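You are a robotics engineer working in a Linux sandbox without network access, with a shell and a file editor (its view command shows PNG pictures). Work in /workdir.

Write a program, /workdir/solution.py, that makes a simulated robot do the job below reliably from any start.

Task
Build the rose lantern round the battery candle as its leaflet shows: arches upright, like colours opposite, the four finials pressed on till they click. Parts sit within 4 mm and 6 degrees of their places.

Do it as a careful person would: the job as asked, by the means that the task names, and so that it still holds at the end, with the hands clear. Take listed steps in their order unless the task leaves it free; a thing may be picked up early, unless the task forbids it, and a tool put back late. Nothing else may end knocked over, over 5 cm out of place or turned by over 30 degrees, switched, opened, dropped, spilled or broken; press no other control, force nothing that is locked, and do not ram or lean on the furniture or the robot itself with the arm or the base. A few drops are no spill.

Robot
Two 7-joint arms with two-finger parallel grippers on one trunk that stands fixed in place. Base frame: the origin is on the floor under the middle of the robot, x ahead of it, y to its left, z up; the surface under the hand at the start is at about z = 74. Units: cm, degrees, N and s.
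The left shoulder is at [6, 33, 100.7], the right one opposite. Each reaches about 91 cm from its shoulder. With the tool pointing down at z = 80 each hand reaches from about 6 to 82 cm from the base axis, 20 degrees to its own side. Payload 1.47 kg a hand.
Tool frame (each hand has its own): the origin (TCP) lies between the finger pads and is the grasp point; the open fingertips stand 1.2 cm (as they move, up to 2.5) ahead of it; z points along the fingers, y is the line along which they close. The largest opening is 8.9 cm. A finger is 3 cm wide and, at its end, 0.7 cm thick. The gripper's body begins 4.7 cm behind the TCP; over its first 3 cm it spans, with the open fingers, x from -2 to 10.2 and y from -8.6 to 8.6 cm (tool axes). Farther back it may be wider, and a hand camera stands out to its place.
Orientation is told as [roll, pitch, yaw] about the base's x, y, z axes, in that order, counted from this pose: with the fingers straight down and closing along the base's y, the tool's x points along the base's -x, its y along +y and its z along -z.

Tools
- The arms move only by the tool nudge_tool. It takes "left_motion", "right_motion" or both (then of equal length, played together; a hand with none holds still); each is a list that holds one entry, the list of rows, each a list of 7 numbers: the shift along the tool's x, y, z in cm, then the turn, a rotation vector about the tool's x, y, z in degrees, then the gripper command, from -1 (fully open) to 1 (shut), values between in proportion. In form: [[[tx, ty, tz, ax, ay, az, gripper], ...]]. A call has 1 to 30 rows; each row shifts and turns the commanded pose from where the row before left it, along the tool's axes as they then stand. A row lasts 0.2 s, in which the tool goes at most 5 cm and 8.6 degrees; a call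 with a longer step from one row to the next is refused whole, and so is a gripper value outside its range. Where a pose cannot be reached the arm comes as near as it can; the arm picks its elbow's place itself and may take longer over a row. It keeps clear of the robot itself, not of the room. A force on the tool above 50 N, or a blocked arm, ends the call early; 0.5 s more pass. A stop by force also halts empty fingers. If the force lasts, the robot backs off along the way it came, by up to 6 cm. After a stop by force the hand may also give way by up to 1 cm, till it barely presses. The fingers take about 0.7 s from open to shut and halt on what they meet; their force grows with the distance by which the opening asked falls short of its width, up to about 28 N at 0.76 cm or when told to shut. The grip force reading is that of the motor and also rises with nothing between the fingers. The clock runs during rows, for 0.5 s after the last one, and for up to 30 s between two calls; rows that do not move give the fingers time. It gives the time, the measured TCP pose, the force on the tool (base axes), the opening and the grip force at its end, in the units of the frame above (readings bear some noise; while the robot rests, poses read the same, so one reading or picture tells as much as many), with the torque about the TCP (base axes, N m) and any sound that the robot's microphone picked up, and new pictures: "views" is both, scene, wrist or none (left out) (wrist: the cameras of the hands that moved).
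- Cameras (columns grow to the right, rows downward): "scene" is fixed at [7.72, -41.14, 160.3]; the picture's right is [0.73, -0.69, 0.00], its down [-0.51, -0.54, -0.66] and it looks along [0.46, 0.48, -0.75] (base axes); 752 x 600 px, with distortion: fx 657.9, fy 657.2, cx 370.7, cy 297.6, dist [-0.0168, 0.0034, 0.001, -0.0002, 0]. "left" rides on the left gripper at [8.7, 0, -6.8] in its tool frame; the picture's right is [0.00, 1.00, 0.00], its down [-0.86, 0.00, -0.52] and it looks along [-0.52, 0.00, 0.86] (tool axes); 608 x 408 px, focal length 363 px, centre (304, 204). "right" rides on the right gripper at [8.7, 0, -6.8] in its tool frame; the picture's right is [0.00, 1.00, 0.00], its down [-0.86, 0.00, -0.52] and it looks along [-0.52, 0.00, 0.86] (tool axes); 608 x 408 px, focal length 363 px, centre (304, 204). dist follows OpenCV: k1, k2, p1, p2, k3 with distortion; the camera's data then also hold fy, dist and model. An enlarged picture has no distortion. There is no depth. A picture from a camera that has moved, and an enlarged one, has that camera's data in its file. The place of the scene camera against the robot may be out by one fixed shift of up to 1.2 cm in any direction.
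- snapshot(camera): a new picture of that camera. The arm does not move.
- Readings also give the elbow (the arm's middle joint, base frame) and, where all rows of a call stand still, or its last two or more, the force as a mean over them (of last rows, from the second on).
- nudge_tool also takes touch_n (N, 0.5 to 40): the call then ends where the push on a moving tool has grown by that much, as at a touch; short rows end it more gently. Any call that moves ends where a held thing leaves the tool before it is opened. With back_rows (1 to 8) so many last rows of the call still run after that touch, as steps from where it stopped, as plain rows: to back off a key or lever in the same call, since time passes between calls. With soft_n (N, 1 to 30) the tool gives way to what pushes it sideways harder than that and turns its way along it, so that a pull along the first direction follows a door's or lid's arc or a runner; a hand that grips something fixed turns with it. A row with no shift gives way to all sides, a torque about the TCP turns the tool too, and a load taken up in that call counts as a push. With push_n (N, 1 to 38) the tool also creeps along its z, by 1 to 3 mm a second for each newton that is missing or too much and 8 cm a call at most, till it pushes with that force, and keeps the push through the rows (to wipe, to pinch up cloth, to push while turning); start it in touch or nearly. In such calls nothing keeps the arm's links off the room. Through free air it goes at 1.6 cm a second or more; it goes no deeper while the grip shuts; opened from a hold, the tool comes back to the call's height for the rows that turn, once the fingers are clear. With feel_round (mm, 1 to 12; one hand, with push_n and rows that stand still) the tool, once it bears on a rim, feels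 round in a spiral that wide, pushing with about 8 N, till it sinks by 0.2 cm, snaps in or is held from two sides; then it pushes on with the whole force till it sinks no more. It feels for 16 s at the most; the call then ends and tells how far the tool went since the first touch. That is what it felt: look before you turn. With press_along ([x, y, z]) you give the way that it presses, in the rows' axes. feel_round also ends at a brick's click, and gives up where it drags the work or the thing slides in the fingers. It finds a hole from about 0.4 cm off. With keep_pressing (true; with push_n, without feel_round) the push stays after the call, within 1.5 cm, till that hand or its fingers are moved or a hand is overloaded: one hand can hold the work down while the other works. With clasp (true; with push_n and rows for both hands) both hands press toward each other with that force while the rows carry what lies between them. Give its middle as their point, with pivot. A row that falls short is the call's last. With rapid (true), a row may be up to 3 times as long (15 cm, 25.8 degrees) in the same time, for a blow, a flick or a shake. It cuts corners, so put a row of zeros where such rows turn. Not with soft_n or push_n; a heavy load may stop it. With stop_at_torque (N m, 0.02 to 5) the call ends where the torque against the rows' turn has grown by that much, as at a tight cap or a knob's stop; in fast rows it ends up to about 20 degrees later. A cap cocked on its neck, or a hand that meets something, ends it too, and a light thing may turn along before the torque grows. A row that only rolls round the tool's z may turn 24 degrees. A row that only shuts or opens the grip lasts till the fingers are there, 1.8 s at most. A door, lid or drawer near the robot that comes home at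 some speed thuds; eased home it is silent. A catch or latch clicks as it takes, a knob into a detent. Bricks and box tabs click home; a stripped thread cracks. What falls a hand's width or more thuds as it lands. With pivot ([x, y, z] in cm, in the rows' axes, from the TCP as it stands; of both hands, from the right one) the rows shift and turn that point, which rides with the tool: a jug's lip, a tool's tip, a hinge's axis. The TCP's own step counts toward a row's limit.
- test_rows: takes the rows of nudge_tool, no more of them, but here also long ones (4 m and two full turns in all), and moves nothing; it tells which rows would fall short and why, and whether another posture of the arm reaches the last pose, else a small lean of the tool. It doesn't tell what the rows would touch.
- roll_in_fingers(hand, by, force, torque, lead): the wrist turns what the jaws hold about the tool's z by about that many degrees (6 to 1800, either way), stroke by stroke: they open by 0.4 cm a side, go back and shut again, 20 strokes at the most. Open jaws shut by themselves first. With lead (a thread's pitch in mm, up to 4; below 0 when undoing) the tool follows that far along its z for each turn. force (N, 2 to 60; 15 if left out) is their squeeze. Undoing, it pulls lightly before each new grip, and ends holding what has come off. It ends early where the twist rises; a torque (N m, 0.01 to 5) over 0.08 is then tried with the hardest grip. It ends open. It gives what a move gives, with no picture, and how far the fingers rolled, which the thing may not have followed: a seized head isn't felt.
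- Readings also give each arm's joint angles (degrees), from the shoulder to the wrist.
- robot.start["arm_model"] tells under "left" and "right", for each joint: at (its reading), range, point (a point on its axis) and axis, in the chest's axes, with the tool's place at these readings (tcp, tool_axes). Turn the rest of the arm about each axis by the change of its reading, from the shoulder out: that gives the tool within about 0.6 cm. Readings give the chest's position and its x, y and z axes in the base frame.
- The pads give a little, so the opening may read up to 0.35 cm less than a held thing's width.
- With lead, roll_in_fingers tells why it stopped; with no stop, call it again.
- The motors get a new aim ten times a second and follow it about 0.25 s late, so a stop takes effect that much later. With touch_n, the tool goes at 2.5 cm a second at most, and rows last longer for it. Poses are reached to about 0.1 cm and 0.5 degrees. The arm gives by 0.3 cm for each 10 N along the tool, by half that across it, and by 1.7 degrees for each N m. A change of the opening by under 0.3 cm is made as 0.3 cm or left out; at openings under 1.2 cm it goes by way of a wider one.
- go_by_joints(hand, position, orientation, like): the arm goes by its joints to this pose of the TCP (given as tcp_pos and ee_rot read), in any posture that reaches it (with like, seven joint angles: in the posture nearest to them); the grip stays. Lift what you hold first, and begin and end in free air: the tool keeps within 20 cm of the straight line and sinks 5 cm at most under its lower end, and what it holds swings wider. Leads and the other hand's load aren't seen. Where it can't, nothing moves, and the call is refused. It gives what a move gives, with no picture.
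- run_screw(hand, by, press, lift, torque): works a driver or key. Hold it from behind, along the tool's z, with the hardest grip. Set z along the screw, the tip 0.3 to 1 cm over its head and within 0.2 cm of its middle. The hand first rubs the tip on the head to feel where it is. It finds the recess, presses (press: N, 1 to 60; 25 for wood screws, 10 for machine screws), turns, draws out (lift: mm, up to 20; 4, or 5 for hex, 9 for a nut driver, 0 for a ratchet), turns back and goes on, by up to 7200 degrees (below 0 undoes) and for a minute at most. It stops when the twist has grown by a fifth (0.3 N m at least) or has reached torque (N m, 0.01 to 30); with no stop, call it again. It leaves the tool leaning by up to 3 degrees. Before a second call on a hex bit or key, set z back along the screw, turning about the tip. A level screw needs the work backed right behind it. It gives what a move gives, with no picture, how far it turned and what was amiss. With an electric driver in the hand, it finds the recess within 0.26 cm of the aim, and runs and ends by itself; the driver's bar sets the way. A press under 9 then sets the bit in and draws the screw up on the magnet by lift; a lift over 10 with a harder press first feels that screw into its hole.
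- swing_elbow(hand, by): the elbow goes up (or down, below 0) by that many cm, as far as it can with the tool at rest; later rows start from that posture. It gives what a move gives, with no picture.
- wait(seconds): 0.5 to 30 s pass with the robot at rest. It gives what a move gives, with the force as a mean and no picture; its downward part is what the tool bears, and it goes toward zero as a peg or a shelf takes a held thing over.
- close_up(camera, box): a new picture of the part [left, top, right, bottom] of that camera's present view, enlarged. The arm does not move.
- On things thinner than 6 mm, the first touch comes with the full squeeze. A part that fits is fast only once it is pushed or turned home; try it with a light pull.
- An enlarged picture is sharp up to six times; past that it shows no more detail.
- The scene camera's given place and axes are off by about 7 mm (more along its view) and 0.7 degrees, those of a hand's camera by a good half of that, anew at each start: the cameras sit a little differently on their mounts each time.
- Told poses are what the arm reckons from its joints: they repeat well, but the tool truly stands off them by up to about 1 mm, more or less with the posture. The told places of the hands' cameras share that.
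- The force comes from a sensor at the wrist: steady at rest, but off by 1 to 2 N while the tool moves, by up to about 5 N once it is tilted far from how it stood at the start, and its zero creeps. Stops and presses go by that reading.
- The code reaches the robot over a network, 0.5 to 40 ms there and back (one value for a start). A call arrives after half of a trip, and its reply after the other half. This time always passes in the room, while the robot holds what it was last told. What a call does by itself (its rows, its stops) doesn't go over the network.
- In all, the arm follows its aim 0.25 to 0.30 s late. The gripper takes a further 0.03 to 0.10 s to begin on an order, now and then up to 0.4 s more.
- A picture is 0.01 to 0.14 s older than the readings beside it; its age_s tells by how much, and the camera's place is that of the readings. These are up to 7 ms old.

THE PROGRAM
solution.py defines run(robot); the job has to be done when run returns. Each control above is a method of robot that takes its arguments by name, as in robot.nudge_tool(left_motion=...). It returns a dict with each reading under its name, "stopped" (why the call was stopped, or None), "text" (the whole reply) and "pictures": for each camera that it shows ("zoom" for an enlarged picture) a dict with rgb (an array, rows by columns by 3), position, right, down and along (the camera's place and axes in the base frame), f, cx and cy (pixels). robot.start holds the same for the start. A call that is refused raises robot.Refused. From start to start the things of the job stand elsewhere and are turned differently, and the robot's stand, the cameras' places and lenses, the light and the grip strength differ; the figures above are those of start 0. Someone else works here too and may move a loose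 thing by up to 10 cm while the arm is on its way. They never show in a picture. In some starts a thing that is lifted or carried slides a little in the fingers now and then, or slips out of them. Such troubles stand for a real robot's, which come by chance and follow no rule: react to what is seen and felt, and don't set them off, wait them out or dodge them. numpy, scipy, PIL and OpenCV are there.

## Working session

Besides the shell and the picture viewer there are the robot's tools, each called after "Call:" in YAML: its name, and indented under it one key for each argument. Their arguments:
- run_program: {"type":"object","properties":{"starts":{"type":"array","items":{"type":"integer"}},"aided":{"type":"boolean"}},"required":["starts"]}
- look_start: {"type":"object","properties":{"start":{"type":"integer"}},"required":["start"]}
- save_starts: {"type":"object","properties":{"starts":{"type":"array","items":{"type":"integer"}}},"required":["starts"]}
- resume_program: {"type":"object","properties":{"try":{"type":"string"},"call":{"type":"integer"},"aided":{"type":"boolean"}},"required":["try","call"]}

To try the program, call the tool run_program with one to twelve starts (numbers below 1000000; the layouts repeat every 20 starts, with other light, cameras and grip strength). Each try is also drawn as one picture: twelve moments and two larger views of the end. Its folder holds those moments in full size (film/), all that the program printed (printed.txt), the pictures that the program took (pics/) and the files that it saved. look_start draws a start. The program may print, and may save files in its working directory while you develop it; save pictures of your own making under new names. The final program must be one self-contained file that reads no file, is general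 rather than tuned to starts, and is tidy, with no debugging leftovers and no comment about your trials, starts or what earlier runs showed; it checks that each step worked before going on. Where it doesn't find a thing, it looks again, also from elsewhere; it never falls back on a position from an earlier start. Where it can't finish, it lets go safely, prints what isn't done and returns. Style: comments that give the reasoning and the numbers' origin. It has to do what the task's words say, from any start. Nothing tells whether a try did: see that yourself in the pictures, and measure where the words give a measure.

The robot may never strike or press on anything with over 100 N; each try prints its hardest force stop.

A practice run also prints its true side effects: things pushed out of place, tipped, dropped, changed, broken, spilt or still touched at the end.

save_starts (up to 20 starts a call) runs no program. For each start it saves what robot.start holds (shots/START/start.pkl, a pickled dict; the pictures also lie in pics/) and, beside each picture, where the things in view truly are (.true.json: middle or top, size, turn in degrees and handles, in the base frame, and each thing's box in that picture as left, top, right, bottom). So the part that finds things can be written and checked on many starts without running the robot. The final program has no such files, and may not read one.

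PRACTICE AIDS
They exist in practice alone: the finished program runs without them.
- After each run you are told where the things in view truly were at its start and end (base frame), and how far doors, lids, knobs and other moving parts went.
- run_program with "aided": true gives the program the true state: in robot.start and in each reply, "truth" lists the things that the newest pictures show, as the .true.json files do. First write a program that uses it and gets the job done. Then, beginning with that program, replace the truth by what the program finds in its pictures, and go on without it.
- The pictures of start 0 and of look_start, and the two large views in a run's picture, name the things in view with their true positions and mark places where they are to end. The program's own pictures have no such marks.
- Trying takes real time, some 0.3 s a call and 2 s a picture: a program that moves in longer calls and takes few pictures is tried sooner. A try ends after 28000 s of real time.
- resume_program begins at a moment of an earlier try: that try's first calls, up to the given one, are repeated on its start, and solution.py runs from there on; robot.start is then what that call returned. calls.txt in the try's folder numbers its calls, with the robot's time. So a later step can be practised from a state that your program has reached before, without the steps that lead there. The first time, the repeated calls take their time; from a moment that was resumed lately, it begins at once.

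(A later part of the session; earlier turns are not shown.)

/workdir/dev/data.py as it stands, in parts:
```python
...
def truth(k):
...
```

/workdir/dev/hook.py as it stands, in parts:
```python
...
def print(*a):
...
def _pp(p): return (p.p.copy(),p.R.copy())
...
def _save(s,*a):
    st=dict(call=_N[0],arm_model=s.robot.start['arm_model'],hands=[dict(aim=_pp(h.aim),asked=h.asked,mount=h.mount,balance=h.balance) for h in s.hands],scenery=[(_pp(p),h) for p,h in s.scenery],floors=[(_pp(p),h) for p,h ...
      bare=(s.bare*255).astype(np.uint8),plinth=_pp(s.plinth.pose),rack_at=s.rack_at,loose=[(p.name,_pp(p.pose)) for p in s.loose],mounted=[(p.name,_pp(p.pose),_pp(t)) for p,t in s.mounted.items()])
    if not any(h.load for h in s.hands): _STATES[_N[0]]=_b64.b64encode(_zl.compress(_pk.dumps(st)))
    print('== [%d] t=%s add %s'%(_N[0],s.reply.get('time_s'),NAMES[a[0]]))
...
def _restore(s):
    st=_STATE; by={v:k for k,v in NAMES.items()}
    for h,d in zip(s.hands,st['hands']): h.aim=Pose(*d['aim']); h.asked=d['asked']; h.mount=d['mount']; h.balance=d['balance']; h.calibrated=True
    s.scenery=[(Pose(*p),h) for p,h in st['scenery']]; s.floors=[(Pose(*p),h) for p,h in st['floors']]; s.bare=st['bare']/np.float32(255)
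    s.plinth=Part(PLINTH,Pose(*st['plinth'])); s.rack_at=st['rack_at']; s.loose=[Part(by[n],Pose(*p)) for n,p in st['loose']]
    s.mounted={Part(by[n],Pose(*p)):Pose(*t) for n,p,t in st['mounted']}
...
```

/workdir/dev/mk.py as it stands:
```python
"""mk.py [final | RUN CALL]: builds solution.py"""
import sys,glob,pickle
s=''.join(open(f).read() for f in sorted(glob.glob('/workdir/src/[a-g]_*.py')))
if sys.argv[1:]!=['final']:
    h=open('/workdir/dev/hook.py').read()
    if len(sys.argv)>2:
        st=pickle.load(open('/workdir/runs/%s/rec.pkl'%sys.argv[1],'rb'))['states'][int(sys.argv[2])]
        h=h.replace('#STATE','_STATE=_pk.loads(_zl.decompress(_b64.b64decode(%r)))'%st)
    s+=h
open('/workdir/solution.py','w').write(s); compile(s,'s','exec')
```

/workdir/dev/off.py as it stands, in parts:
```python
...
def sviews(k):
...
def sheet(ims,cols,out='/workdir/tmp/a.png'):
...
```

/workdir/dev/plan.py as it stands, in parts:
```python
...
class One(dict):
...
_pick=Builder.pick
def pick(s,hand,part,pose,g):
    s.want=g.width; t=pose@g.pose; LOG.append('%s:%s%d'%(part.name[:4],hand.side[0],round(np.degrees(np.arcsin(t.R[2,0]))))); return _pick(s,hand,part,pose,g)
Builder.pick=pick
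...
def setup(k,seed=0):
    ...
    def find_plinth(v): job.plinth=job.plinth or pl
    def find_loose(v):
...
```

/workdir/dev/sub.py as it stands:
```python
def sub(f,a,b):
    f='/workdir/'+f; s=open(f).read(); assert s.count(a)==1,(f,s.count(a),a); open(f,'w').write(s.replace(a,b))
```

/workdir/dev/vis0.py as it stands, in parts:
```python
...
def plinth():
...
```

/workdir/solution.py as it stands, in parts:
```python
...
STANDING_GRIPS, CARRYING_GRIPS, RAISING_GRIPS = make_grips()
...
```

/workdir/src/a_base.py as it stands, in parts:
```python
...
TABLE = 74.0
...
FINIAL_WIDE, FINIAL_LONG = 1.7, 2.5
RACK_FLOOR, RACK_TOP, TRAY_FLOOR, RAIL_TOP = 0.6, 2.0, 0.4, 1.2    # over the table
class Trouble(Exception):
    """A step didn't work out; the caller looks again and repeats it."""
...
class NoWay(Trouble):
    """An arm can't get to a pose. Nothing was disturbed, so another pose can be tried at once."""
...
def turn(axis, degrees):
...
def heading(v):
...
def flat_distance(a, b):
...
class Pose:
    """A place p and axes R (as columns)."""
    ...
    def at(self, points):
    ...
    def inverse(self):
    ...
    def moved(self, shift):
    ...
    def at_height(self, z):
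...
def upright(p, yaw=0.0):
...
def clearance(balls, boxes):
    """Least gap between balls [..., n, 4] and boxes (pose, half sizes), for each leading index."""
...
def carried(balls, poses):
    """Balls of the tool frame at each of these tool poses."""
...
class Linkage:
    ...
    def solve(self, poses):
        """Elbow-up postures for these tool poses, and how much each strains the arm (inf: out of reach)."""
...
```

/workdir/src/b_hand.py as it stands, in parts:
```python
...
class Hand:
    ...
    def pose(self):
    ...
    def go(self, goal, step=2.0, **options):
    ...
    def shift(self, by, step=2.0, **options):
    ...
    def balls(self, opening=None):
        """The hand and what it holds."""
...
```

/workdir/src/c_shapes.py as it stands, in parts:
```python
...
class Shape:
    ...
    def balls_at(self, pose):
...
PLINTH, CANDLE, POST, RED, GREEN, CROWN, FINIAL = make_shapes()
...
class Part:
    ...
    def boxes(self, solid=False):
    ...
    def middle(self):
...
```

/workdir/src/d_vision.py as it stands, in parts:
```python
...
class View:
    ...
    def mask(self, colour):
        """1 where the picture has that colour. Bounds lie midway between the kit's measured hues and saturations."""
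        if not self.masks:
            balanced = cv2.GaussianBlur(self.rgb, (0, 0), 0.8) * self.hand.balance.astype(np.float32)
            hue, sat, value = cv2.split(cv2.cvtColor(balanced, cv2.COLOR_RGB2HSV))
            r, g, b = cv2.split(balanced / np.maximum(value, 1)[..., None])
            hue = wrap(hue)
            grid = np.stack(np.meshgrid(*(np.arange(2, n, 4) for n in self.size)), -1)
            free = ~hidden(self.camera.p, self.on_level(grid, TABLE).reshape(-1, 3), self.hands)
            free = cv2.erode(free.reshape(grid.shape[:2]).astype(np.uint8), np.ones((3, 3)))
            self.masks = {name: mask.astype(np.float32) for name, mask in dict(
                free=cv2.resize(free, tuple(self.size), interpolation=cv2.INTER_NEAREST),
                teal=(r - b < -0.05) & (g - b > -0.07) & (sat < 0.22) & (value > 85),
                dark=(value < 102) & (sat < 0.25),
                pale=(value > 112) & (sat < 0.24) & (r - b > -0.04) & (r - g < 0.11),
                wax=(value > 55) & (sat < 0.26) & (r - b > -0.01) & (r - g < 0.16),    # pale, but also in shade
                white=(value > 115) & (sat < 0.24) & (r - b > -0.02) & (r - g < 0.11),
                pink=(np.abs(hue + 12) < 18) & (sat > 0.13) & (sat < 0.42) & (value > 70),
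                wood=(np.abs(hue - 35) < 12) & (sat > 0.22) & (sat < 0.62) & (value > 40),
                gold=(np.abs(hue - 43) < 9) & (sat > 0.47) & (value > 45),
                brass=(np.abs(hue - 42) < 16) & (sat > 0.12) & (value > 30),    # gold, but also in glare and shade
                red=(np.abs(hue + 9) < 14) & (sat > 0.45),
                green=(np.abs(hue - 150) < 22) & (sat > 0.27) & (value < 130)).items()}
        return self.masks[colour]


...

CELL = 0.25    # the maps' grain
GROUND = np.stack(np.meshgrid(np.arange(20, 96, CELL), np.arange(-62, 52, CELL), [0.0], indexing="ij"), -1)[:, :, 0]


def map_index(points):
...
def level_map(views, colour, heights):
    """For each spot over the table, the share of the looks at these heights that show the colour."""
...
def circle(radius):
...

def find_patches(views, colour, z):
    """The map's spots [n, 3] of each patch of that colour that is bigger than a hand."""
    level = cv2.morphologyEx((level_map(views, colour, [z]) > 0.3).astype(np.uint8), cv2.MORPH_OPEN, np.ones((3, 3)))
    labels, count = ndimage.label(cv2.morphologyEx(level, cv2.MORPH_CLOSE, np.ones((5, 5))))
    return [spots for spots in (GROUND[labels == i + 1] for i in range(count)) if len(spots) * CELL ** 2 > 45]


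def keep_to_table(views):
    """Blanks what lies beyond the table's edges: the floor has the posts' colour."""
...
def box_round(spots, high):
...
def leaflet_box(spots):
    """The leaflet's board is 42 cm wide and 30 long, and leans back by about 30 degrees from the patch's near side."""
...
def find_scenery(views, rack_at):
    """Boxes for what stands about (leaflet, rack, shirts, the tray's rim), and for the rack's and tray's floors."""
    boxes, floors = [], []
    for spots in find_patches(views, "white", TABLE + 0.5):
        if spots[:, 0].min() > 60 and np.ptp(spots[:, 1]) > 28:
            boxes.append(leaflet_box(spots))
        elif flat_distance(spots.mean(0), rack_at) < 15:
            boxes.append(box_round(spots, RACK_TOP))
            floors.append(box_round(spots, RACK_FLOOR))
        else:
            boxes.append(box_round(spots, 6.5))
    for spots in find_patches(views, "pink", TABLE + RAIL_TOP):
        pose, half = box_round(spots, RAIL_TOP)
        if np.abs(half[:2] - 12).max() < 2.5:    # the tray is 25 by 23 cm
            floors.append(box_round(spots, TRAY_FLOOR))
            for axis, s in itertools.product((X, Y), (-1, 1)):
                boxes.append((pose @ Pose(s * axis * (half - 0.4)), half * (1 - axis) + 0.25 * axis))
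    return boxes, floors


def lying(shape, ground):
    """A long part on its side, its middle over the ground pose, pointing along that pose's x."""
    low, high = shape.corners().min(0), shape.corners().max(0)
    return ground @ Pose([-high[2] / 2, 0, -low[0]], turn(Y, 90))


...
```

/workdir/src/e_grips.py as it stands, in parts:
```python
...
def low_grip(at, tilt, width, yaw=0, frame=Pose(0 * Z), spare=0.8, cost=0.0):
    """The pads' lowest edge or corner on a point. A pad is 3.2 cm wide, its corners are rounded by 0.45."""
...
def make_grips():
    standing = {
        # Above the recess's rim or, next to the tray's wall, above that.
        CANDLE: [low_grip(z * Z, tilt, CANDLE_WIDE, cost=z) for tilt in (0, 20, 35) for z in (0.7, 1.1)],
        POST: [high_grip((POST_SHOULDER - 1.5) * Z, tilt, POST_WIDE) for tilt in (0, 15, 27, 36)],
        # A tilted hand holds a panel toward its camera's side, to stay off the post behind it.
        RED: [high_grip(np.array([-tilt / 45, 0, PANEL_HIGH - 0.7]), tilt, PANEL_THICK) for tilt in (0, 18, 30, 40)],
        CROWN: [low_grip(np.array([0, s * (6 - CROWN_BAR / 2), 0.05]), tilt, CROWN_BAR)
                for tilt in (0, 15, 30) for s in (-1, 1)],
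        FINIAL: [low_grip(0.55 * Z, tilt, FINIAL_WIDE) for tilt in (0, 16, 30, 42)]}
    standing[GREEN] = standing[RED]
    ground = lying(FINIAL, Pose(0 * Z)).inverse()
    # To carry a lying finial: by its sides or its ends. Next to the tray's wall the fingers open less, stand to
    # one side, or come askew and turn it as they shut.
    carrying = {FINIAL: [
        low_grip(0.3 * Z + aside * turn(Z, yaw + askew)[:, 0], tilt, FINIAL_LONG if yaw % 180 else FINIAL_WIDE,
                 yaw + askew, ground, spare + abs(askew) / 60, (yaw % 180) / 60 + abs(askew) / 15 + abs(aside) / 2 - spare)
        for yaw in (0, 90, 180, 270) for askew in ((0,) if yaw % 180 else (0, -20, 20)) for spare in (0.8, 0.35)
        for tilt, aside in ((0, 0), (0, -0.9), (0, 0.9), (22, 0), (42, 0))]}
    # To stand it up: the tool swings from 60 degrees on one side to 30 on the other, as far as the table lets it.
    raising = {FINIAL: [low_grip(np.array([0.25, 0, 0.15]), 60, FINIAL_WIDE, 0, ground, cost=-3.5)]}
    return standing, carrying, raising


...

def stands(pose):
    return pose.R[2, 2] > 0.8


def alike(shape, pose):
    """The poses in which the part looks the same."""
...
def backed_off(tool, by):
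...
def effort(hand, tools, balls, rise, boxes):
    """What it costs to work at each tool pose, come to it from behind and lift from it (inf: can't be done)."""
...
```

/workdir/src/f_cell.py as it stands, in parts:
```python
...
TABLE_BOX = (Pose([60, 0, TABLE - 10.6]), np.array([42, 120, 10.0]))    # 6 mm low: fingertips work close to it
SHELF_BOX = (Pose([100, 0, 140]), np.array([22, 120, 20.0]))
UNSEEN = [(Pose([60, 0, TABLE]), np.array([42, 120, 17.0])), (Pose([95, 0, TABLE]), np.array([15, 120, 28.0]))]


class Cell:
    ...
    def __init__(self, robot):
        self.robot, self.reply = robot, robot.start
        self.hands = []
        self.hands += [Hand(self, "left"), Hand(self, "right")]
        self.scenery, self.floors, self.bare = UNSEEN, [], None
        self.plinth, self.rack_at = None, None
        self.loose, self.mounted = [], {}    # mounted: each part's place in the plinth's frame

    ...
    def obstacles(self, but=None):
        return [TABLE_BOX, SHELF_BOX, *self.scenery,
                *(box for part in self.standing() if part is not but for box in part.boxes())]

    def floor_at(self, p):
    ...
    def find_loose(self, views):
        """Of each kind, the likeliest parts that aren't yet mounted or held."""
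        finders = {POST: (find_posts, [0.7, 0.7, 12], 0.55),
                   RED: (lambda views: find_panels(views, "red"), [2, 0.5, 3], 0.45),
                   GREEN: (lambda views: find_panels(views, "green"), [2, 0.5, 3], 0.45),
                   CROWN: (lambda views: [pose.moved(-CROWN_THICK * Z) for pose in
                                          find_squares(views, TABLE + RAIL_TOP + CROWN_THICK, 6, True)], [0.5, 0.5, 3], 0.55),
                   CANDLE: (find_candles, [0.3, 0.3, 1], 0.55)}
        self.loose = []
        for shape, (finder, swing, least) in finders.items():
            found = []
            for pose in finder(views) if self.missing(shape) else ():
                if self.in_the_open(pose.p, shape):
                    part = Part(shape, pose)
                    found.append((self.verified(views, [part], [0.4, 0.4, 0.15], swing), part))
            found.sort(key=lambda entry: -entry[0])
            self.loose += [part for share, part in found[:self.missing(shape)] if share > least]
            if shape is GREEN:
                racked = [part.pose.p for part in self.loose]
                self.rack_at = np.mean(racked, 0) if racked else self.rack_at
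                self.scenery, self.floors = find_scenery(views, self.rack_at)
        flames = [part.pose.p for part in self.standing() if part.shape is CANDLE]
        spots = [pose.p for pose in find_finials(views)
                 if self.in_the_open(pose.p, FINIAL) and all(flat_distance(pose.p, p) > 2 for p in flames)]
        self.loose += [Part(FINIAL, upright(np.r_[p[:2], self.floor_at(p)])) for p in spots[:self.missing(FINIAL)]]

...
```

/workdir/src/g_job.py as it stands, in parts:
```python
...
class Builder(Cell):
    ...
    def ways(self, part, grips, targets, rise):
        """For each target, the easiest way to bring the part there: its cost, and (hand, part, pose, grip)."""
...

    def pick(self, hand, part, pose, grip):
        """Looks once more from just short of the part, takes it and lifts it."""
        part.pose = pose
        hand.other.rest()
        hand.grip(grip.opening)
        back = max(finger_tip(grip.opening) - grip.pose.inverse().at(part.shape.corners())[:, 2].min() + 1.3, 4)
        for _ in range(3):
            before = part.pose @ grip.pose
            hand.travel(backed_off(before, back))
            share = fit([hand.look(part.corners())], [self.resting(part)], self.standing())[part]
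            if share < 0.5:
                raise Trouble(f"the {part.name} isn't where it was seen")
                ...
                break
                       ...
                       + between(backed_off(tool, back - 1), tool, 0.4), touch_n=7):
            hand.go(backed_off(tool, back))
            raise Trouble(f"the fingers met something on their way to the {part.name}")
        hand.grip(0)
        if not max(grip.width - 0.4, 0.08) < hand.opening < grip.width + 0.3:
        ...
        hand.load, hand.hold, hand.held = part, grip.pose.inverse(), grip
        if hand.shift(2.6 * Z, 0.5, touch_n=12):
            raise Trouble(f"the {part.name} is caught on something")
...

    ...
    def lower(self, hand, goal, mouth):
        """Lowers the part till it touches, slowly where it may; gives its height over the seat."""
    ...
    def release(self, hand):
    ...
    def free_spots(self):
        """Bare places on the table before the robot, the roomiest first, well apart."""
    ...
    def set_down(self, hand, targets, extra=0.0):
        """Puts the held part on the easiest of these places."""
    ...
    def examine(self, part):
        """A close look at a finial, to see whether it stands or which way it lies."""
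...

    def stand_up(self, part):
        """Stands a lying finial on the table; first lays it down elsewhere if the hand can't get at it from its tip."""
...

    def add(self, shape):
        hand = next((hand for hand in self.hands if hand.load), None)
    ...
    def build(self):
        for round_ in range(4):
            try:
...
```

```bash
cd /workdir && export OMP_NUM_THREADS=1 && cat > tmp/d3.py <<'E'
import sys; sys.path.insert(0,'dev')
import plan; from plan import *
P=plan._pr
def parts(hand,tools,balls,rise,boxes):
    lifted = [tool.moved(rise * Z) for tool in tools]
    poses = tools + [backed_off(tool, 4.5) for tool in tools] + lifted
    q, strain = hand.arm.solve(poses)
    g=np.array([clearance(carried(balls, poses), [b]) for b in boxes]); ga=clearance(hand.arm.balls(q), boxes) - 1
    n=len(tools)
    return list(zip(strain.reshape(3,n).max(0), g.min(0).reshape(3,n).min(0), g.reshape(len(boxes),3,n).min(1).argmin(0), ga.reshape(3,n).min(0)))
for k in map(int,sys.argv[1:]):
    job,loose=setup(k); job.find_plinth(0); job.find_loose(0); job.bare=plan.level_map()
    P('layout',k,'plinth',job.plinth.pose.p.round(), 'boxes',[(i+2,b[0].p.round(1).tolist(),b[1].round(1).tolist()) for i,b in enumerate(job.scenery)])
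    if k!=1: job.loose=[p for p in loose if p.shape is FINIAL]
    for part in job.loose:
        if part.shape is not (CANDLE if k==1 else FINIAL): continue
        P(part.name,part.middle.round(1),'dir',round(heading(part.pose.R[:,2])),stands(part.pose))
        h=job.hands[1]; out=[]
        for g in STANDING_GRIPS[part.shape] if stands(part.pose) else CARRYING_GRIPS[FINIAL]:
            ts=[q@g.pose for q in alike(part.shape,part.pose)]
            out+=[(*r,t.yaw,np.degrees(np.arcsin(t.R[2,0])),g.width) for r,t in zip(parts(h,ts,g.balls,5,job.obstacles(part)),ts)]
        out.sort(key=lambda r:-r[1]+10*np.isinf(r[0]))
        for r in out[:3]: P('    strain %.1f gap %.2f box %d arm %.1f yaw %d tilt %d w %.1f'%r)
E
python tmp/d3.py 1 9 12 16
```

```text
layout 1 plinth [56. -2. 76.] boxes [(2, [58.5, -48.0, 77.2], [14.8, 13.2, 3.2]), (3, [57.5, 17.7, 75.0], [11.0, 10.2, 1.0]), (4, [88.0, -5.1, 87.1], [3, 21, 16]), (5, [57.6, -36.6, 74.6], [0.2, 12.4, 0.6]), (6, [57.6, -14.2, 74.6], [0.2, 12.4, 0.6]), (7, [69.6, -25.4, 74.6], [11.6, 0.2, 0.6]), (8, [45.6, -25.4, 74.6], [11.6, 0.2, 0.6])]
candle [ 48.3 -34.   76.4] dir 0 True
    strain 0.0 gap -0.47 box 2 arm 5.5 yaw -270 tilt 0 w 3.8
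    strain 0.0 gap -0.47 box 2 arm 5.9 yaw -270 tilt 0 w 3.8
    strain 0.0 gap -0.47 box 2 arm 5.5 yaw -90 tilt 0 w 3.8
layout 9 plinth [ 70. -14.  76.] boxes [(2, [65.6, -56.4, 77.2], [11.6, 4.6, 3.2]), (3, [68.0, 7.9, 75.0], [9.9, 11.0, 1.0]), (4, [93.6, -8.8, 87.1], [3, 21, 16]), (5, [67.9, -46.6, 74.6], [0.2, 12.4, 0.6]), (6, [67.9, -23.9, 74.6], [0.2, 12.4, 0.6]), (7, [79.8, -35.2, 74.6], [11.8, 0.2, 0.6]), (8, [55.9, -35.2, 74.6], [11.8, 0.2, 0.6])]
finial [ 63.3 -26.2  75.2] dir -47 False
    strain 0.0 gap 0.68 box 6 arm 10.7 yaw -66 tilt 0 w 1.7
    strain 0.0 gap 0.68 box 6 arm 10.7 yaw -246 tilt 0 w 1.7
    strain 0.0 gap 0.58 box 6 arm 6.3 yaw -246 tilt 41 w 1.7
finial [ 73.  -42.8  75.2] dir 103 False
    strain 0.0 gap 1.35 box 0 arm 8.2 yaw 83 tilt 0 w 1.7
    strain 0.0 gap 1.35 box 0 arm 8.8 yaw 83 tilt 0 w 1.7
    strain 0.0 gap 1.35 box 0 arm 8.2 yaw 83 tilt 0 w 1.7
finial [ 65.6 -45.   75.2] dir -143 False
    strain 0.3 gap -0.02 box 5 arm 7.2 yaw 57 tilt 42 w 1.7
    strain 0.0 gap -0.09 box 5 arm 9.2 yaw 57 tilt 22 w 1.7
    strain 0.0 gap -0.16 box 5 arm 8.9 yaw -232 tilt 21 w 2.5
finial [ 64.5 -41.6  75.2] dir -80 False
    strain 0.0 gap 1.35 box 0 arm 9.6 yaw -60 tilt 0 w 1.7
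    strain 0.0 gap 1.35 box 0 arm 9.6 yaw -60 tilt 0 w 1.7
    strain 0.0 gap 1.35 box 0 arm 9.6 yaw -240 tilt 0 w 1.7
layout 12 plinth [62.  2. 76.] boxes [(2, [60.7, -46.2, 77.2], [11.4, 10.3, 3.2]), (3, [62.9, 23.1, 75.0], [11.1, 10.1, 1.0]), (4, [91.1, 4.6, 87.1], [3, 21, 16]), (5, [62.8, -31.6, 74.6], [0.2, 12.2, 0.6]), (6, [62.8, -8.9, 74.6], [0.2, 12.2, 0.6]), (7, [74.6, -20.3, 74.6], [11.8, 0.2, 0.6]), (8, [50.9, -20.2, 74.6], [11.8, 0.2, 0.6])]
finial [ 52.7 -10.8  75.2] dir 90 False
    strain 1.8 gap -0.10 box 6 arm 9.2 yaw 0 tilt 22 w 2.5
    strain 2.6 gap -0.10 box 6 arm 7.0 yaw 0 tilt 42 w 2.5
    strain 0.1 gap -0.10 box 6 arm 8.7 yaw -179 tilt 42 w 2.5
finial [ 60.3 -25.5  75.2] dir -19 False
    strain 0.0 gap 1.35 box 0 arm 9.1 yaw -39 tilt 0 w 1.7
    strain 0.0 gap 1.35 box 0 arm 9.5 yaw -39 tilt 0 w 1.7
    strain 0.0 gap 1.35 box 0 arm 8.7 yaw -39 tilt 0 w 1.7
finial [ 56.5 -16.1  75.2] dir 68 False
    strain 0.6 gap 1.35 box 0 arm 10.3 yaw 48 tilt 0 w 1.7
    strain 0.6 gap 1.35 box 0 arm 10.4 yaw 48 tilt 0 w 1.7
    strain 0.6 gap 1.35 box 0 arm 10.3 yaw 48 tilt 0 w 1.7
finial [ 83.1 -22.1  74.8] dir 65 False
    strain 0.1 gap 0.93 box 0 arm 4.4 yaw -115 tilt 42 w 1.7
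    strain 0.0 gap 0.93 box 0 arm 4.0 yaw -135 tilt 41 w 1.7
    strain 0.1 gap 0.93 box 0 arm 4.4 yaw -115 tilt 42 w 1.7
layout 16 plinth [ 64. -12.  76.] boxes [(2, [55.5, -56.9, 77.2], [11.8, 5.2, 3.2]), (3, [57.6, 4.4, 75.0], [10.9, 6.9, 1.0]), (4, [57.5, 15.4, 75.0], [2.6, 10.8, 1.0]), (5, [84.2, -4.6, 87.1], [3, 21, 16]), (6, [57.8, -46.4, 74.6], [0.2, 12.5, 0.6]), (7, [57.8, -24.2, 74.6], [0.2, 12.5, 0.6]), (8, [69.8, -35.2, 74.6], [11.5, 0.2, 0.6]), (9, [45.6, -35.2, 74.6], [11.5, 0.2, 0.6])]
finial [ 40.6 -22.6  74.8] dir -156 False
    strain 0.4 gap 0.95 box 0 arm 10.8 yaw -175 tilt 0 w 1.7
    strain 0.2 gap 0.95 box 0 arm 10.5 yaw -175 tilt 0 w 1.7
    strain 0.7 gap 0.95 box 0 arm 11.0 yaw -175 tilt 0 w 1.7
finial [ 51.1 -40.5  75.2] dir 155 False
    strain 0.0 gap 1.35 box 0 arm 9.8 yaw -184 tilt 0 w 1.7
    strain 0.0 gap 1.35 box 0 arm 9.9 yaw -184 tilt 0 w 1.7
    strain 0.0 gap 1.35 box 0 arm 9.8 yaw -184 tilt 0 w 1.7
finial [ 54.2 -44.7  75.2] dir 34 False
    strain 1.8 gap -0.00 box 13 arm 5.8 yaw 13 tilt 41 w 1.7
    strain 0.0 gap -0.03 box 6 arm 6.6 yaw -236 tilt 42 w 2.5
    strain 0.7 gap -0.06 box 6 arm 7.0 yaw 13 tilt 0 w 1.7
finial [ 55.  -41.2  75.2] dir 125 False
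    strain 0.0 gap 0.78 box 13 arm 9.6 yaw -144 tilt 0 w 2.5
    strain 0.0 gap 0.78 box 13 arm 9.6 yaw 35 tilt 0 w 2.5
    strain 0.0 gap 0.76 box 13 arm 9.6 yaw -144 tilt 0 w 2.5
```

```bash
cd /workdir && python - <<'E'
import sys; sys.path.insert(0,'dev')
from sub import sub
f='src/e_grips.py'
s=open(f).read()
a=s.index('    # To carry a lying finial'); b=s.index('def stands(pose)')
s=s[:a]+'''    # To carry a lying finial: by its sides or its ends. Near the tray's wall the fingers open less and stand aside.
    carrying = {FINIAL: [low_grip(0.3 * Z + aside * turn(Z, yaw)[:, 0], tilt, FINIAL_LONG if yaw % 180 else FINIAL_WIDE,
                                  yaw, ground, spare, (yaw % 180) / 45 + abs(aside) - 2 * spare + 1.6)
                         for yaw in (0, 90, 180, 270) for spare in (0.8, 0.45)
                         for tilt, aside in ((0, 0), (0, -0.9), (0, 0.9), (22, 0), (42, 0))]}
    # Right at the wall the fingertips stay over its 0.8 cm: enough of a hold to slide the finial away from it.
    sliding = {FINIAL: [low_grip(0.9 * Z, tilt, FINIAL_WIDE, yaw, ground) for yaw in (0, 180) for tilt in (0, 22, 42)]}
    # To stand it up: the tool swings from 60 degrees on one side to 30 on the other, as far as the table lets it.
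    raising = {FINIAL: [low_grip(np.array([0.25, 0, 0.15]), 60, FINIAL_WIDE, 0, ground, cost=-3.5)]}
    return standing, carrying, sliding, raising


STANDING_GRIPS, CARRYING_GRIPS, SLIDING_GRIPS, RAISING_GRIPS = make_grips()


'''+s[b:]
open(f,'w').write(s)

f='src/d_vision.py'
sub(f,'''def find_patches(views, colour, z):
    """The map's spots [n, 3] of each patch of that colour that is bigger than a hand."""
    level = cv2.morphologyEx((level_map(views, colour, [z]) > 0.3).astype(np.uint8), cv2.MORPH_OPEN, np.ones((3, 3)))
''','''def find_patches(views, colour, z, but=()):
    """The map's spots [n, 3] of each patch of that colour that is bigger than a hand, outside those boxes."""
    level = level_map(views, colour, [z]) > 0.3
    for pose, half in but:
        level &= (np.abs(pose.inverse().at(GROUND)) > half)[..., :2].any(-1)
    level = cv2.morphologyEx(level.astype(np.uint8), cv2.MORPH_OPEN, np.ones((3, 3)))
''')
s=open(f).read()
a=s.index('    boxes, floors = [], []'); b=s.index('def lying(')
s=s[:a]+'''    boxes, floors = [], []
    for spots in find_patches(views, "pink", TABLE + RAIL_TOP):
        pose, half = box_round(spots, RAIL_TOP)
        if np.abs(half[:2] - 12).max() < 2.5:    # the tray is 25 by 23 cm
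            floors.append(box_round(spots, TRAY_FLOOR))
            for axis, s in itertools.product((X, Y), (-1, 1)):
                boxes.append((pose @ Pose(s * axis * (half - 0.3)), half * (1 - axis) + 0.3 * axis))
    for spots in find_patches(views, "white", TABLE + 0.5, list(floors)):
        if spots[:, 0].min() > 60 and np.ptp(spots[:, 1]) > 28:
            boxes.append(leaflet_box(spots))
        elif flat_distance(spots.mean(0), rack_at) < 15:
            boxes.append(box_round(spots, RACK_TOP))
            floors.append(box_round(spots, RACK_FLOOR))
        else:
            boxes.append(box_round(spots, 6.5))
    return boxes, floors


'''+s[b:]
open(f,'w').write(s)

f='src/f_cell.py'
sub(f,'''self.scenery, self.floors, self.bare = UNSEEN, [], None''','''self.scenery, self.floors, self.rails, self.bare = UNSEEN, [], [], None''')
sub(f,'''[TABLE_BOX, SHELF_BOX, *self.scenery,
''','''[TABLE_BOX, SHELF_BOX, *self.scenery, *self.rails * (but is None or but.shape is not CROWN),
''')
sub(f,'''        flames = [''','''        for part in self.loose:    # the two rails under the crown, whichever way they run
            if part.shape is CROWN and self.floor_at(part.pose.p) == TABLE + TRAY_FLOOR:
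                self.rails = [(part.pose.at_height(TABLE), np.array([*half, RAIL_TOP])) for half in ((3.3, 6.4), (6.4, 3.3))]
        flames = [''')

f='src/g_job.py'
sub(f,'''    def pick(self, hand, part, pose, grip):
        """Looks once more from just short of the part, takes it and lifts it."""''','''    def pick(self, hand, part, pose, grip, lift=2.6):
        """Looks once more from just short of the part, takes it and lifts it (out of the rack's 1.4 cm slots)."""''')
sub(f,'''            hand.go(backed_off(tool, back))
            raise Trouble(f"the fingers met something''','''            hand.go(backed_off(tool, back))
            hand.shunned.append((tool, 0.7))
            raise NoWay(f"the fingers met something''')
sub(f,"if hand.shift(2.6 * Z, 0.5, touch_n=12):","if hand.shift(lift * Z, 0.5, touch_n=12):")
s=open(f).read()
a=s.index('    def stand_up('); b=s.index('    def add(')
s=s[:a]+'''    def slide_clear(self, part):
        """Draws a lying part 3 cm toward where there is the most room."""
        targets = [part.pose.moved(shift) for shift in circle(3)]
        around = [box for box in self.obstacles(part) if box is not TABLE_BOX]
        room = clearance(carried(part.shape.balls_at(Pose(0 * Z)), targets), around)
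        costs, how = self.ways(part, SLIDING_GRIPS[part.shape], targets, 1)
        best = (costs - 4 * room).argmin()
        if not how[best]:
            raise Trouble(f"a {part.name} can't be reached")
        hand = self.pick(*how[best], lift=0.15)
        hand.shift(circle(3)[best], 0.3, touch_n=5)
        self.loose.append(self.release(hand))

    def stand_up(self, part):
        """Stands a lying finial on the table; first lays it down elsewhere if the hand can't get at it from its tip."""
        for _ in range(6):
            self.examine(part)
            if stands(part.pose):
                return
            targets, extra = [upright(p, yaw) for p in self.free_spots() for yaw in range(0, 360, 30)], 0.0
            costs, how = self.ways(part, RAISING_GRIPS[FINIAL], targets, 3)
            if costs.min() > 7:    # worth the cost of a second pair of grips
                laid, grip = [lying(FINIAL, target) for target in targets], RAISING_GRIPS[FINIAL][0]
                later = np.min([effort(hand, [pose @ grip.pose for pose in laid], grip.balls, 5, self.obstacles(part))
                                for hand in self.hands], 0)
                carrying, carry_how = self.ways(part, CARRYING_GRIPS[FINIAL], laid, 3)
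                if (carrying + later).min() + 3 < costs.min():
                    targets, extra, costs, how = laid, later, carrying + later, carry_how
            if np.isfinite(costs.min()):
                self.set_down(self.pick(*how[costs.argmin()]), targets, extra)
            else:
                self.slide_clear(part)
        raise Trouble("a finial doesn't stay standing")

'''+s[b:]
s=s.replace('''        for round_ in range(4):''','''        for round_ in range(5):''')
open(f,'w').write(s)
sub('dev/plan.py','''def pick(s,hand,part,pose,g):''','''def pick(s,hand,part,pose,g,**k):''')
sub('dev/plan.py','''return _pick(s,hand,part,pose,g)''','''LOG[-1]+='S'*len(k); return _pick(s,hand,part,pose,g,**k)''')
sub('dev/hook.py',"floors=[(_pp(p),h) for p,h in s.floors],","floors=[(_pp(p),h) for p,h in s.floors],rails=[(_pp(p),h) for p,h in s.rails],")
sub('dev/hook.py',"s.bare=st['bare']","s.rails=[(Pose(*p),h) for p,h in st['rails']]; s.bare=st['bare']")
E
export OMP_NUM_THREADS=1 && (timeout 570 python dev/plan.py 1 9 19 > tmp/p1.txt 2>&1 & timeout 570 python dev/plan.py 12 16 4 > tmp/p2.txt 2>&1; wait); cat tmp/p1.txt tmp/p2.txt | cut -c1-700 | sed 's/(0.0)//g'; python dev/mk.py
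```

```text
1 8s 40 legs Looking again: no candle can be reached. Looking again: no candle can be reached. Looking again: no candle can be reached. Looking again: no candle can be reached. Looking again: no candle can be reached. Not done: candle, post, post, post, post, red panel, red panel, green panel, green panel, crown, finial, finial, finial, finial
9 62s 160 legs cand:r20 post:r0 post:r0 post:r15 post:l15 red :r18 red :r40 gree:r18 gree:l30 crow:r0 fini:r0 fini:l60 fini:l16 fini:r0 fini:l60 fini:r16 fini:r0S fini:r0 fini:r60 fini:r0 fini:r0 fini:l60 fini:r16
19 55s 133 legs cand:r0(0.1) post:l0 post:l0 post:l0 post:l0 red :l0 red :l0 gree:l0 gree:l0 crow:r0 fini:l60 fini:l16 fini:r0 fini:r60 fini:l16 fini:r0 fini:l60 fini:l16 fini:r0 fini:l60 fini:l16
12 63s 151 legs cand:r0 post:l0 post:l0 post:l0 post:l15 red :l0 red :l0 gree:l0 gree:l18 crow:r0 fini:l0S fini:l0 fini:r60 fini:r0 fini:r0 fini:l60 fini:r16 fini:r0 fini:l60 fini:r16 fini:r42 fini:r60 fini:r16
16 75s 148 legs cand:r0 post:r0 post:r0 post:r0 post:r0 red :r0 red :r18 gree:r0 gree:l18 crow:r0 fini:l60 noway[l [ 41 -19  82]>[ 36 -25  79] y-155] fini:r0 fini:r60 fini:r0 fini:l60 fini:r16 fini:r0S fini:r60 fini:r0 fini:r60 fini:r0
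4 62s 145 legs cand:r0 post:l0 post:l0 post:l0 post:l15 red :l0 red :l18 gree:l0 gree:l18 crow:r15 fini:r60 fini:l16 fini:r0 fini:l60 fini:l0 fini:r0 fini:l60 fini:l0 fini:l60 fini:r16
```

```bash
cd /workdir && export OMP_NUM_THREADS=1 && python tmp/d3.py 1; python - <<'E'
import sys; sys.path.insert(0,'dev')
from off import *
for k in (1,):
    print([t for t in truth(k) if 'shirt' in t['name'].lower()])
    v=sviews(k); keep_to_table(v)
    m=level_map(v,'white',[74.5]); p=level_map(v,'pink',[75.2])
    im=np.dstack([m,m*.5+p*.5,p])[::-1,::-1]
    Image.fromarray(np.hstack([cv2.resize((im*255).astype(np.uint8),None,fx=408/304,fy=408/304),v[5].rgb.astype(np.uint8)])).save('tmp/a.png')
E
```

```text
layout 1 plinth [56. -2. 76.] boxes [(2, [57.6, -36.7, 74.6], [0.3, 12.4, 0.6]), (3, [57.6, -14.0, 74.6], [0.3, 12.4, 0.6]), (4, [69.7, -25.4, 74.6], [11.6, 0.3, 0.6]), (5, [45.6, -25.4, 74.6], [11.6, 0.3, 0.6]), (6, [58.5, -48.0, 77.2], [14.8, 13.2, 3.2]), (7, [57.5, 17.7, 75.0], [11.0, 10.2, 1.0]), (8, [88.0, -5.1, 87.1], [3, 21, 16])]
candle [ 48.3 -34.   76.4] dir 0 True
    strain 0.0 gap -0.47 box 6 arm 5.5 yaw -270 tilt 0 w 3.8
    strain 0.0 gap -0.47 box 6 arm 5.9 yaw -270 tilt 0 w 3.8
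    strain 0.0 gap -0.47 box 6 arm 5.5 yaw -90 tilt 0 w 3.8
[]
```

View /workdir/tmp/a.png

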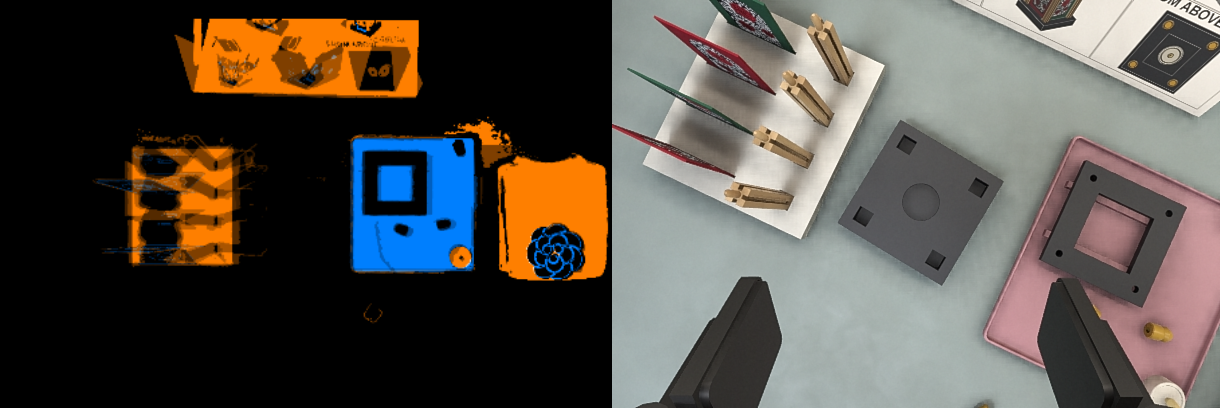

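```bash
cd /workdir && export OMP_NUM_THREADS=2 && cat > tmp/d4.py <<'E'
import sys; sys.path.insert(0,'dev')
import off; from off import *
src=open('src/d_vision.py').read()
ims=[]
for k in range(20):
    out=[]
    for th in ('-0.02','0.01'):
        g=dict(off.__dict__); exec(src.replace('(r - b > -0.02)','(r - b > %s)'%th),g); off.View=g['View']
        v=sviews(k); keep_to_table(v)
        rack=np.mean([t['centre'] for t in truth(k) if 'post' in t['name'] or 'panel' in t['name']],0)
        b,fl=find_scenery(v,rack)
        out.append(' '.join('(%d,%d|%.1f,%.1f)'%(*p.p[:2].round(),*(np.abs(p.R)@h)[:2]) for p,h in b if h[2]>.7))
        if th!='-0.02': ims.append((level_map(v,'white',[74.5])[::-1,::-1]*255).astype(np.uint8)[:250])
    print(k,out[0],'\n  ',out[1])
sheet(ims,4)
E
python tmp/d4.py
```

```text
0 (55,-52|11.6,10.4) (58,18|10.9,9.8) (84,-9|11.1,21.6) 
   (55,-52|11.8,10.6) (59,12|9.9,2.4) (83,11|9.2,1.8)
1 (59,-48|15.1,13.6) (57,18|11.0,10.2) (88,-5|10.2,21.2) 
   (55,-51|11.6,10.3) (58,18|11.3,10.3) (88,-7|10.6,21.4)
2 (56,-54|11.6,8.0) (58,10|11.0,7.1) (58,21|10.8,2.5) (86,-7|10.5,21.3) 
   (56,-54|11.5,8.0) (59,10|9.6,6.8)
3 (61,-52|11.8,10.3) (63,18|11.5,10.7) (91,3|10.9,21.9) 
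   (61,-52|11.6,10.3) (63,15|11.4,7.1) (87,-10|6.1,9.4) (84,14|3.1,10.6)
4 (61,-46|11.7,10.4) (63,24|11.0,10.3) (91,9|10.3,21.3) 
   (61,-46|11.6,10.4) (63,23|11.0,9.9) (91,8|10.5,21.3)
5 (56,-52|12.1,10.4) (58,26|11.0,2.4) (58,16|11.0,7.3) (88,2|9.8,21.1) 
   (56,-52|12.1,10.4) (58,16|10.7,7.5) (89,-11|11.2,21.7)
6 (56,-40|11.9,10.3) (57,28|10.8,10.0) (87,5|10.2,21.2) 
   (56,-40|11.7,10.2) (57,29|10.7,10.2)
7 (56,-46|11.5,10.0) (58,23|12.0,11.3) (87,4|10.2,21.2) 
   (56,-46|11.5,10.0) (60,22|10.3,8.7) (81,21|4.0,3.8)
8 (60,-46|11.5,10.3) (63,23|11.2,10.1) (90,13|12.4,22.4) 
   (60,-46|11.5,10.3) (64,18|12.1,8.6)
9 (66,-56|11.7,4.7) (68,8|11.0,9.9) (94,-9|9.8,21.1) 
   (66,-56|11.6,4.7) (68,4|10.9,6.0) (95,-8|9.8,21.1)
10 (65,-52|11.9,10.3) (68,19|11.6,11.0) (96,5|11.6,21.8) 
   (65,-52|11.8,10.3) (68,15|11.2,6.9) (97,5|11.6,21.8)
11 (60,-42|11.9,10.4) (62,25|12.3,9.5) (89,11|11.4,22.3) 
   (60,-42|11.8,10.4) (62,26|12.2,9.4) (82,23|4.4,9.7) (86,0|6.4,11.9)
12 (61,-46|11.7,10.6) (63,23|11.1,10.1) (91,5|11.3,21.7) 
   (61,-46|11.6,10.5) (64,19|11.3,7.6)
13 (56,-52|11.9,10.7) (58,18|10.9,10.2) (86,-2|12.2,22.0) 
   (56,-52|11.9,10.7) (58,18|10.5,9.5)
14 (61,-47|11.6,10.4) (63,24|11.1,10.2) (89,4|11.4,21.9) 
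   (61,-47|11.6,10.4) (63,20|11.2,7.0)
15 (60,-52|11.8,10.3) (63,18|11.3,11.1) (92,0|11.1,21.6) 
   (60,-52|11.8,10.3) (63,14|11.5,6.9) (87,-13|4.8,10.0)
16 (55,-57|11.9,5.5) (58,4|10.9,6.9) (58,15|10.8,2.6) (84,-5|11.0,21.5) 
   (55,-57|11.8,5.5) (59,4|9.1,6.0)
17 (60,-46|11.6,10.3) (63,23|10.9,10.0) (89,6|10.9,21.5) 
   (60,-46|11.6,10.3) (64,19|10.8,7.2) (86,-9|9.3,8.4) (83,20|3.7,9.4)
18 (56,-42|12.0,10.4) (58,29|11.3,9.9) (87,12|11.5,21.7) 
   (56,-42|11.9,10.4) (61,26|13.1,11.1)
19 (56,-41|12.1,10.6) (57,28|10.9,9.8) (85,10|10.3,21.3) 
   (56,-41|12.1,10.6) (58,27|11.1,9.1) (78,23|3.4,8.9)
```

View /workdir/tmp/a.png

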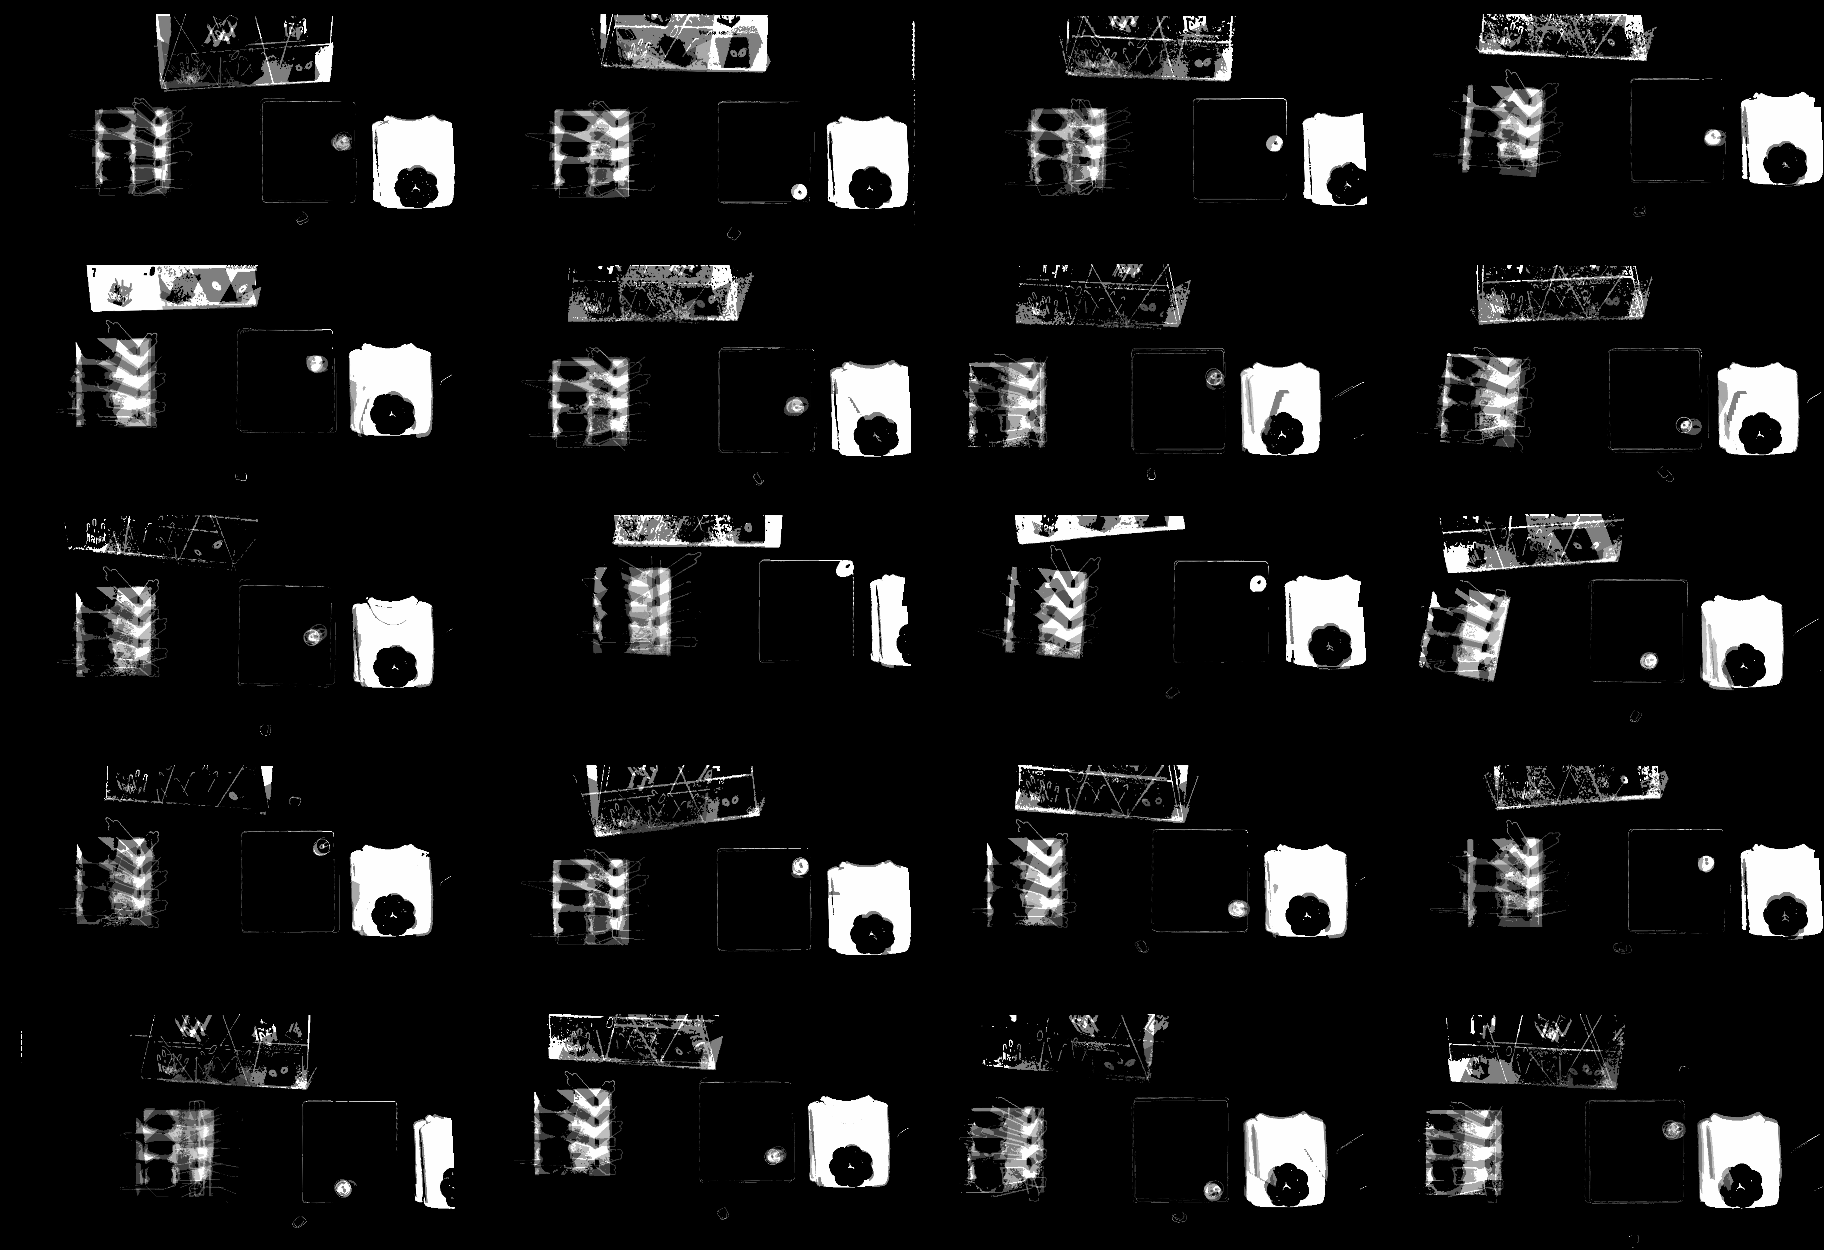

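```bash
cd /workdir && python - <<'E'
import sys; sys.path.insert(0,'dev')
from sub import sub
f='src/d_vision.py'
sub(f,'''                white=(value > 115) & (sat < 0.24) & (r - b > -0.02) & (r - g < 0.11),
''','''                white=(value > 115) & (sat < 0.24) & (r - b > -0.03) & (r - g < 0.11),
                cream=(value > 100) & (sat < 0.26) & (r - b > 0.04) & (r - g < 0.11),
''')
s=open(f).read()
a=s.index('    for spots in find_patches(views, "white"'); b=s.index('def lying(')
s=s[:a]+'''    shirts = [box_round(spots, 6.5) for spots in find_patches(views, "cream", TABLE + 0.5, floors)
              if flat_distance(spots.mean(0), rack_at) > 20 and spots[:, 0].min() < 66]
    white = find_patches(views, "white", TABLE + 0.5, floors + shirts)
    boards = [leaflet_box(spots) for spots in white if spots[:, 0].min() > 60 and np.ptp(spots[:, 1]) > 28]
    rack = [spots for spots in white if flat_distance(spots.mean(0), rack_at) < 15]    # the panels' shade may split it
    if rack:
        boxes.append(box_round(np.vstack(rack), RACK_TOP))
        floors.append(box_round(np.vstack(rack), RACK_FLOOR))
    return boxes + shirts + (boards or UNSEEN[1:]), floors


'''+s[b:]
s=s.replace('''CELL = 0.25    # the maps' grain
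''','''CELL = 0.25    # the maps' grain
UNSEEN = [(Pose([60, 0, TABLE]), np.array([42, 120, 17.0])),    # what may stand on the table,
          (Pose([95, 0, TABLE]), np.array([15, 120, 28.0]))]    # and along its back
''')
open(f,'w').write(s)
sub('src/f_cell.py','''UNSEEN = [(Pose([60, 0, TABLE]), np.array([42, 120, 17.0])), (Pose([95, 0, TABLE]), np.array([15, 120, 28.0]))]
''','')
E
cat > tmp/d4.py <<'E'
import sys; sys.path.insert(0,'dev')
import off; from off import *
for k in range(20):
        v=sviews(k); keep_to_table(v)
        rack=np.mean([t['centre'] for t in truth(k) if 'post' in t['name'] or 'panel' in t['name']],0)
        b,fl=find_scenery(v,rack)
        print(k,' '.join('(%d,%d|%.1f,%.1f,%d)'%(*p.p[:2].round(),*(np.abs(p.R)@h)[:2],h[2]) for p,h in b if h[2]>.7),[(t['centre'][:2],t['size'][:2],t['yaw']) for t in truth(k) if 'rack' in t['name']])
E
python tmp/d4.py; python dev/mk.py
```

```text
0 (58,18|11.0,9.9,1) (55,-52|11.6,10.6,3) (84,-9|10.9,21.5,16) []
1 (59,18|12.9,10.2,1) (55,-51|11.7,10.3,3) (88,-5|10.2,21.2,16) [([57.5, 18.0], [19.0, 21.0], -90.0)]
2 (58,13|11.1,10.4,1) (56,-54|11.4,8.0,3) (86,-7|10.5,21.3,16) []
3 (63,18|11.5,10.7,1) (61,-52|11.6,10.3,3) (91,3|10.8,21.9,16) []
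4 (64,24|11.8,10.4,1) (61,-46|11.5,10.4,3) (91,9|10.3,21.3,16) []
5 (58,18|11.7,10.4,1) (56,-52|12.0,10.3,3) (88,2|9.8,21.1,16) [([57.5, 18.0], [19.0, 21.0], -90.0)]
6 (57,28|10.8,10.0,1) (56,-40|11.3,9.9,3) (87,5|10.2,21.2,16) [([57.5, 28.0], [19.0, 21.0], -90.0)]
7 (58,23|12.0,11.4,1) (56,-46|11.4,10.0,3) (87,4|10.2,21.2,16) [([58.3, 23.2], [19.0, 21.0], -95.0)]
8 (63,23|11.4,10.2,1) (60,-46|11.3,10.1,3) (90,13|12.4,22.4,16) []
9 (68,8|11.0,10.0,1) (66,-56|11.4,4.6,3) (94,-9|9.8,21.1,16) []
10 (68,19|11.7,11.1,1) (65,-52|11.9,10.5,3) (96,5|11.6,21.8,16) []
11 (63,25|12.3,9.5,1) (60,-42|11.9,10.7,3) (89,11|11.4,22.3,16) [([62.6, 27.6], [19.0, 21.0], -101.0)]
12 (63,23|11.1,10.2,1) (61,-46|11.5,10.4,3) (91,5|11.5,21.7,16) []
13 (58,18|10.9,10.1,1) (56,-52|11.7,10.7,3) (86,-2|12.2,22.0,16) []
14 (63,24|11.1,10.2,1) (60,-47|11.5,10.4,3) (89,4|11.4,22.0,16) []
15 (63,18|11.5,10.9,1) (61,-52|12.0,10.5,3) (92,0|11.1,21.6,16) []
16 (58,8|11.0,10.4,1) (55,-57|11.6,5.4,3) (84,-5|11.0,21.5,16) [([57.5, 8.0], [19.0, 21.0], -90.0)]
17 (63,23|10.9,10.1,1) (60,-46|11.2,10.1,3) (89,6|10.8,21.5,16) []
18 (58,29|11.3,9.9,1) (56,-41|11.9,10.7,3) (87,21|12.2,22.0,16) [([57.5, 28.0], [19.0, 21.0], -90.0)]
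19 (58,28|11.0,9.8,1) (56,-41|12.1,10.6,3) (84,10|10.5,21.3,16) []
```

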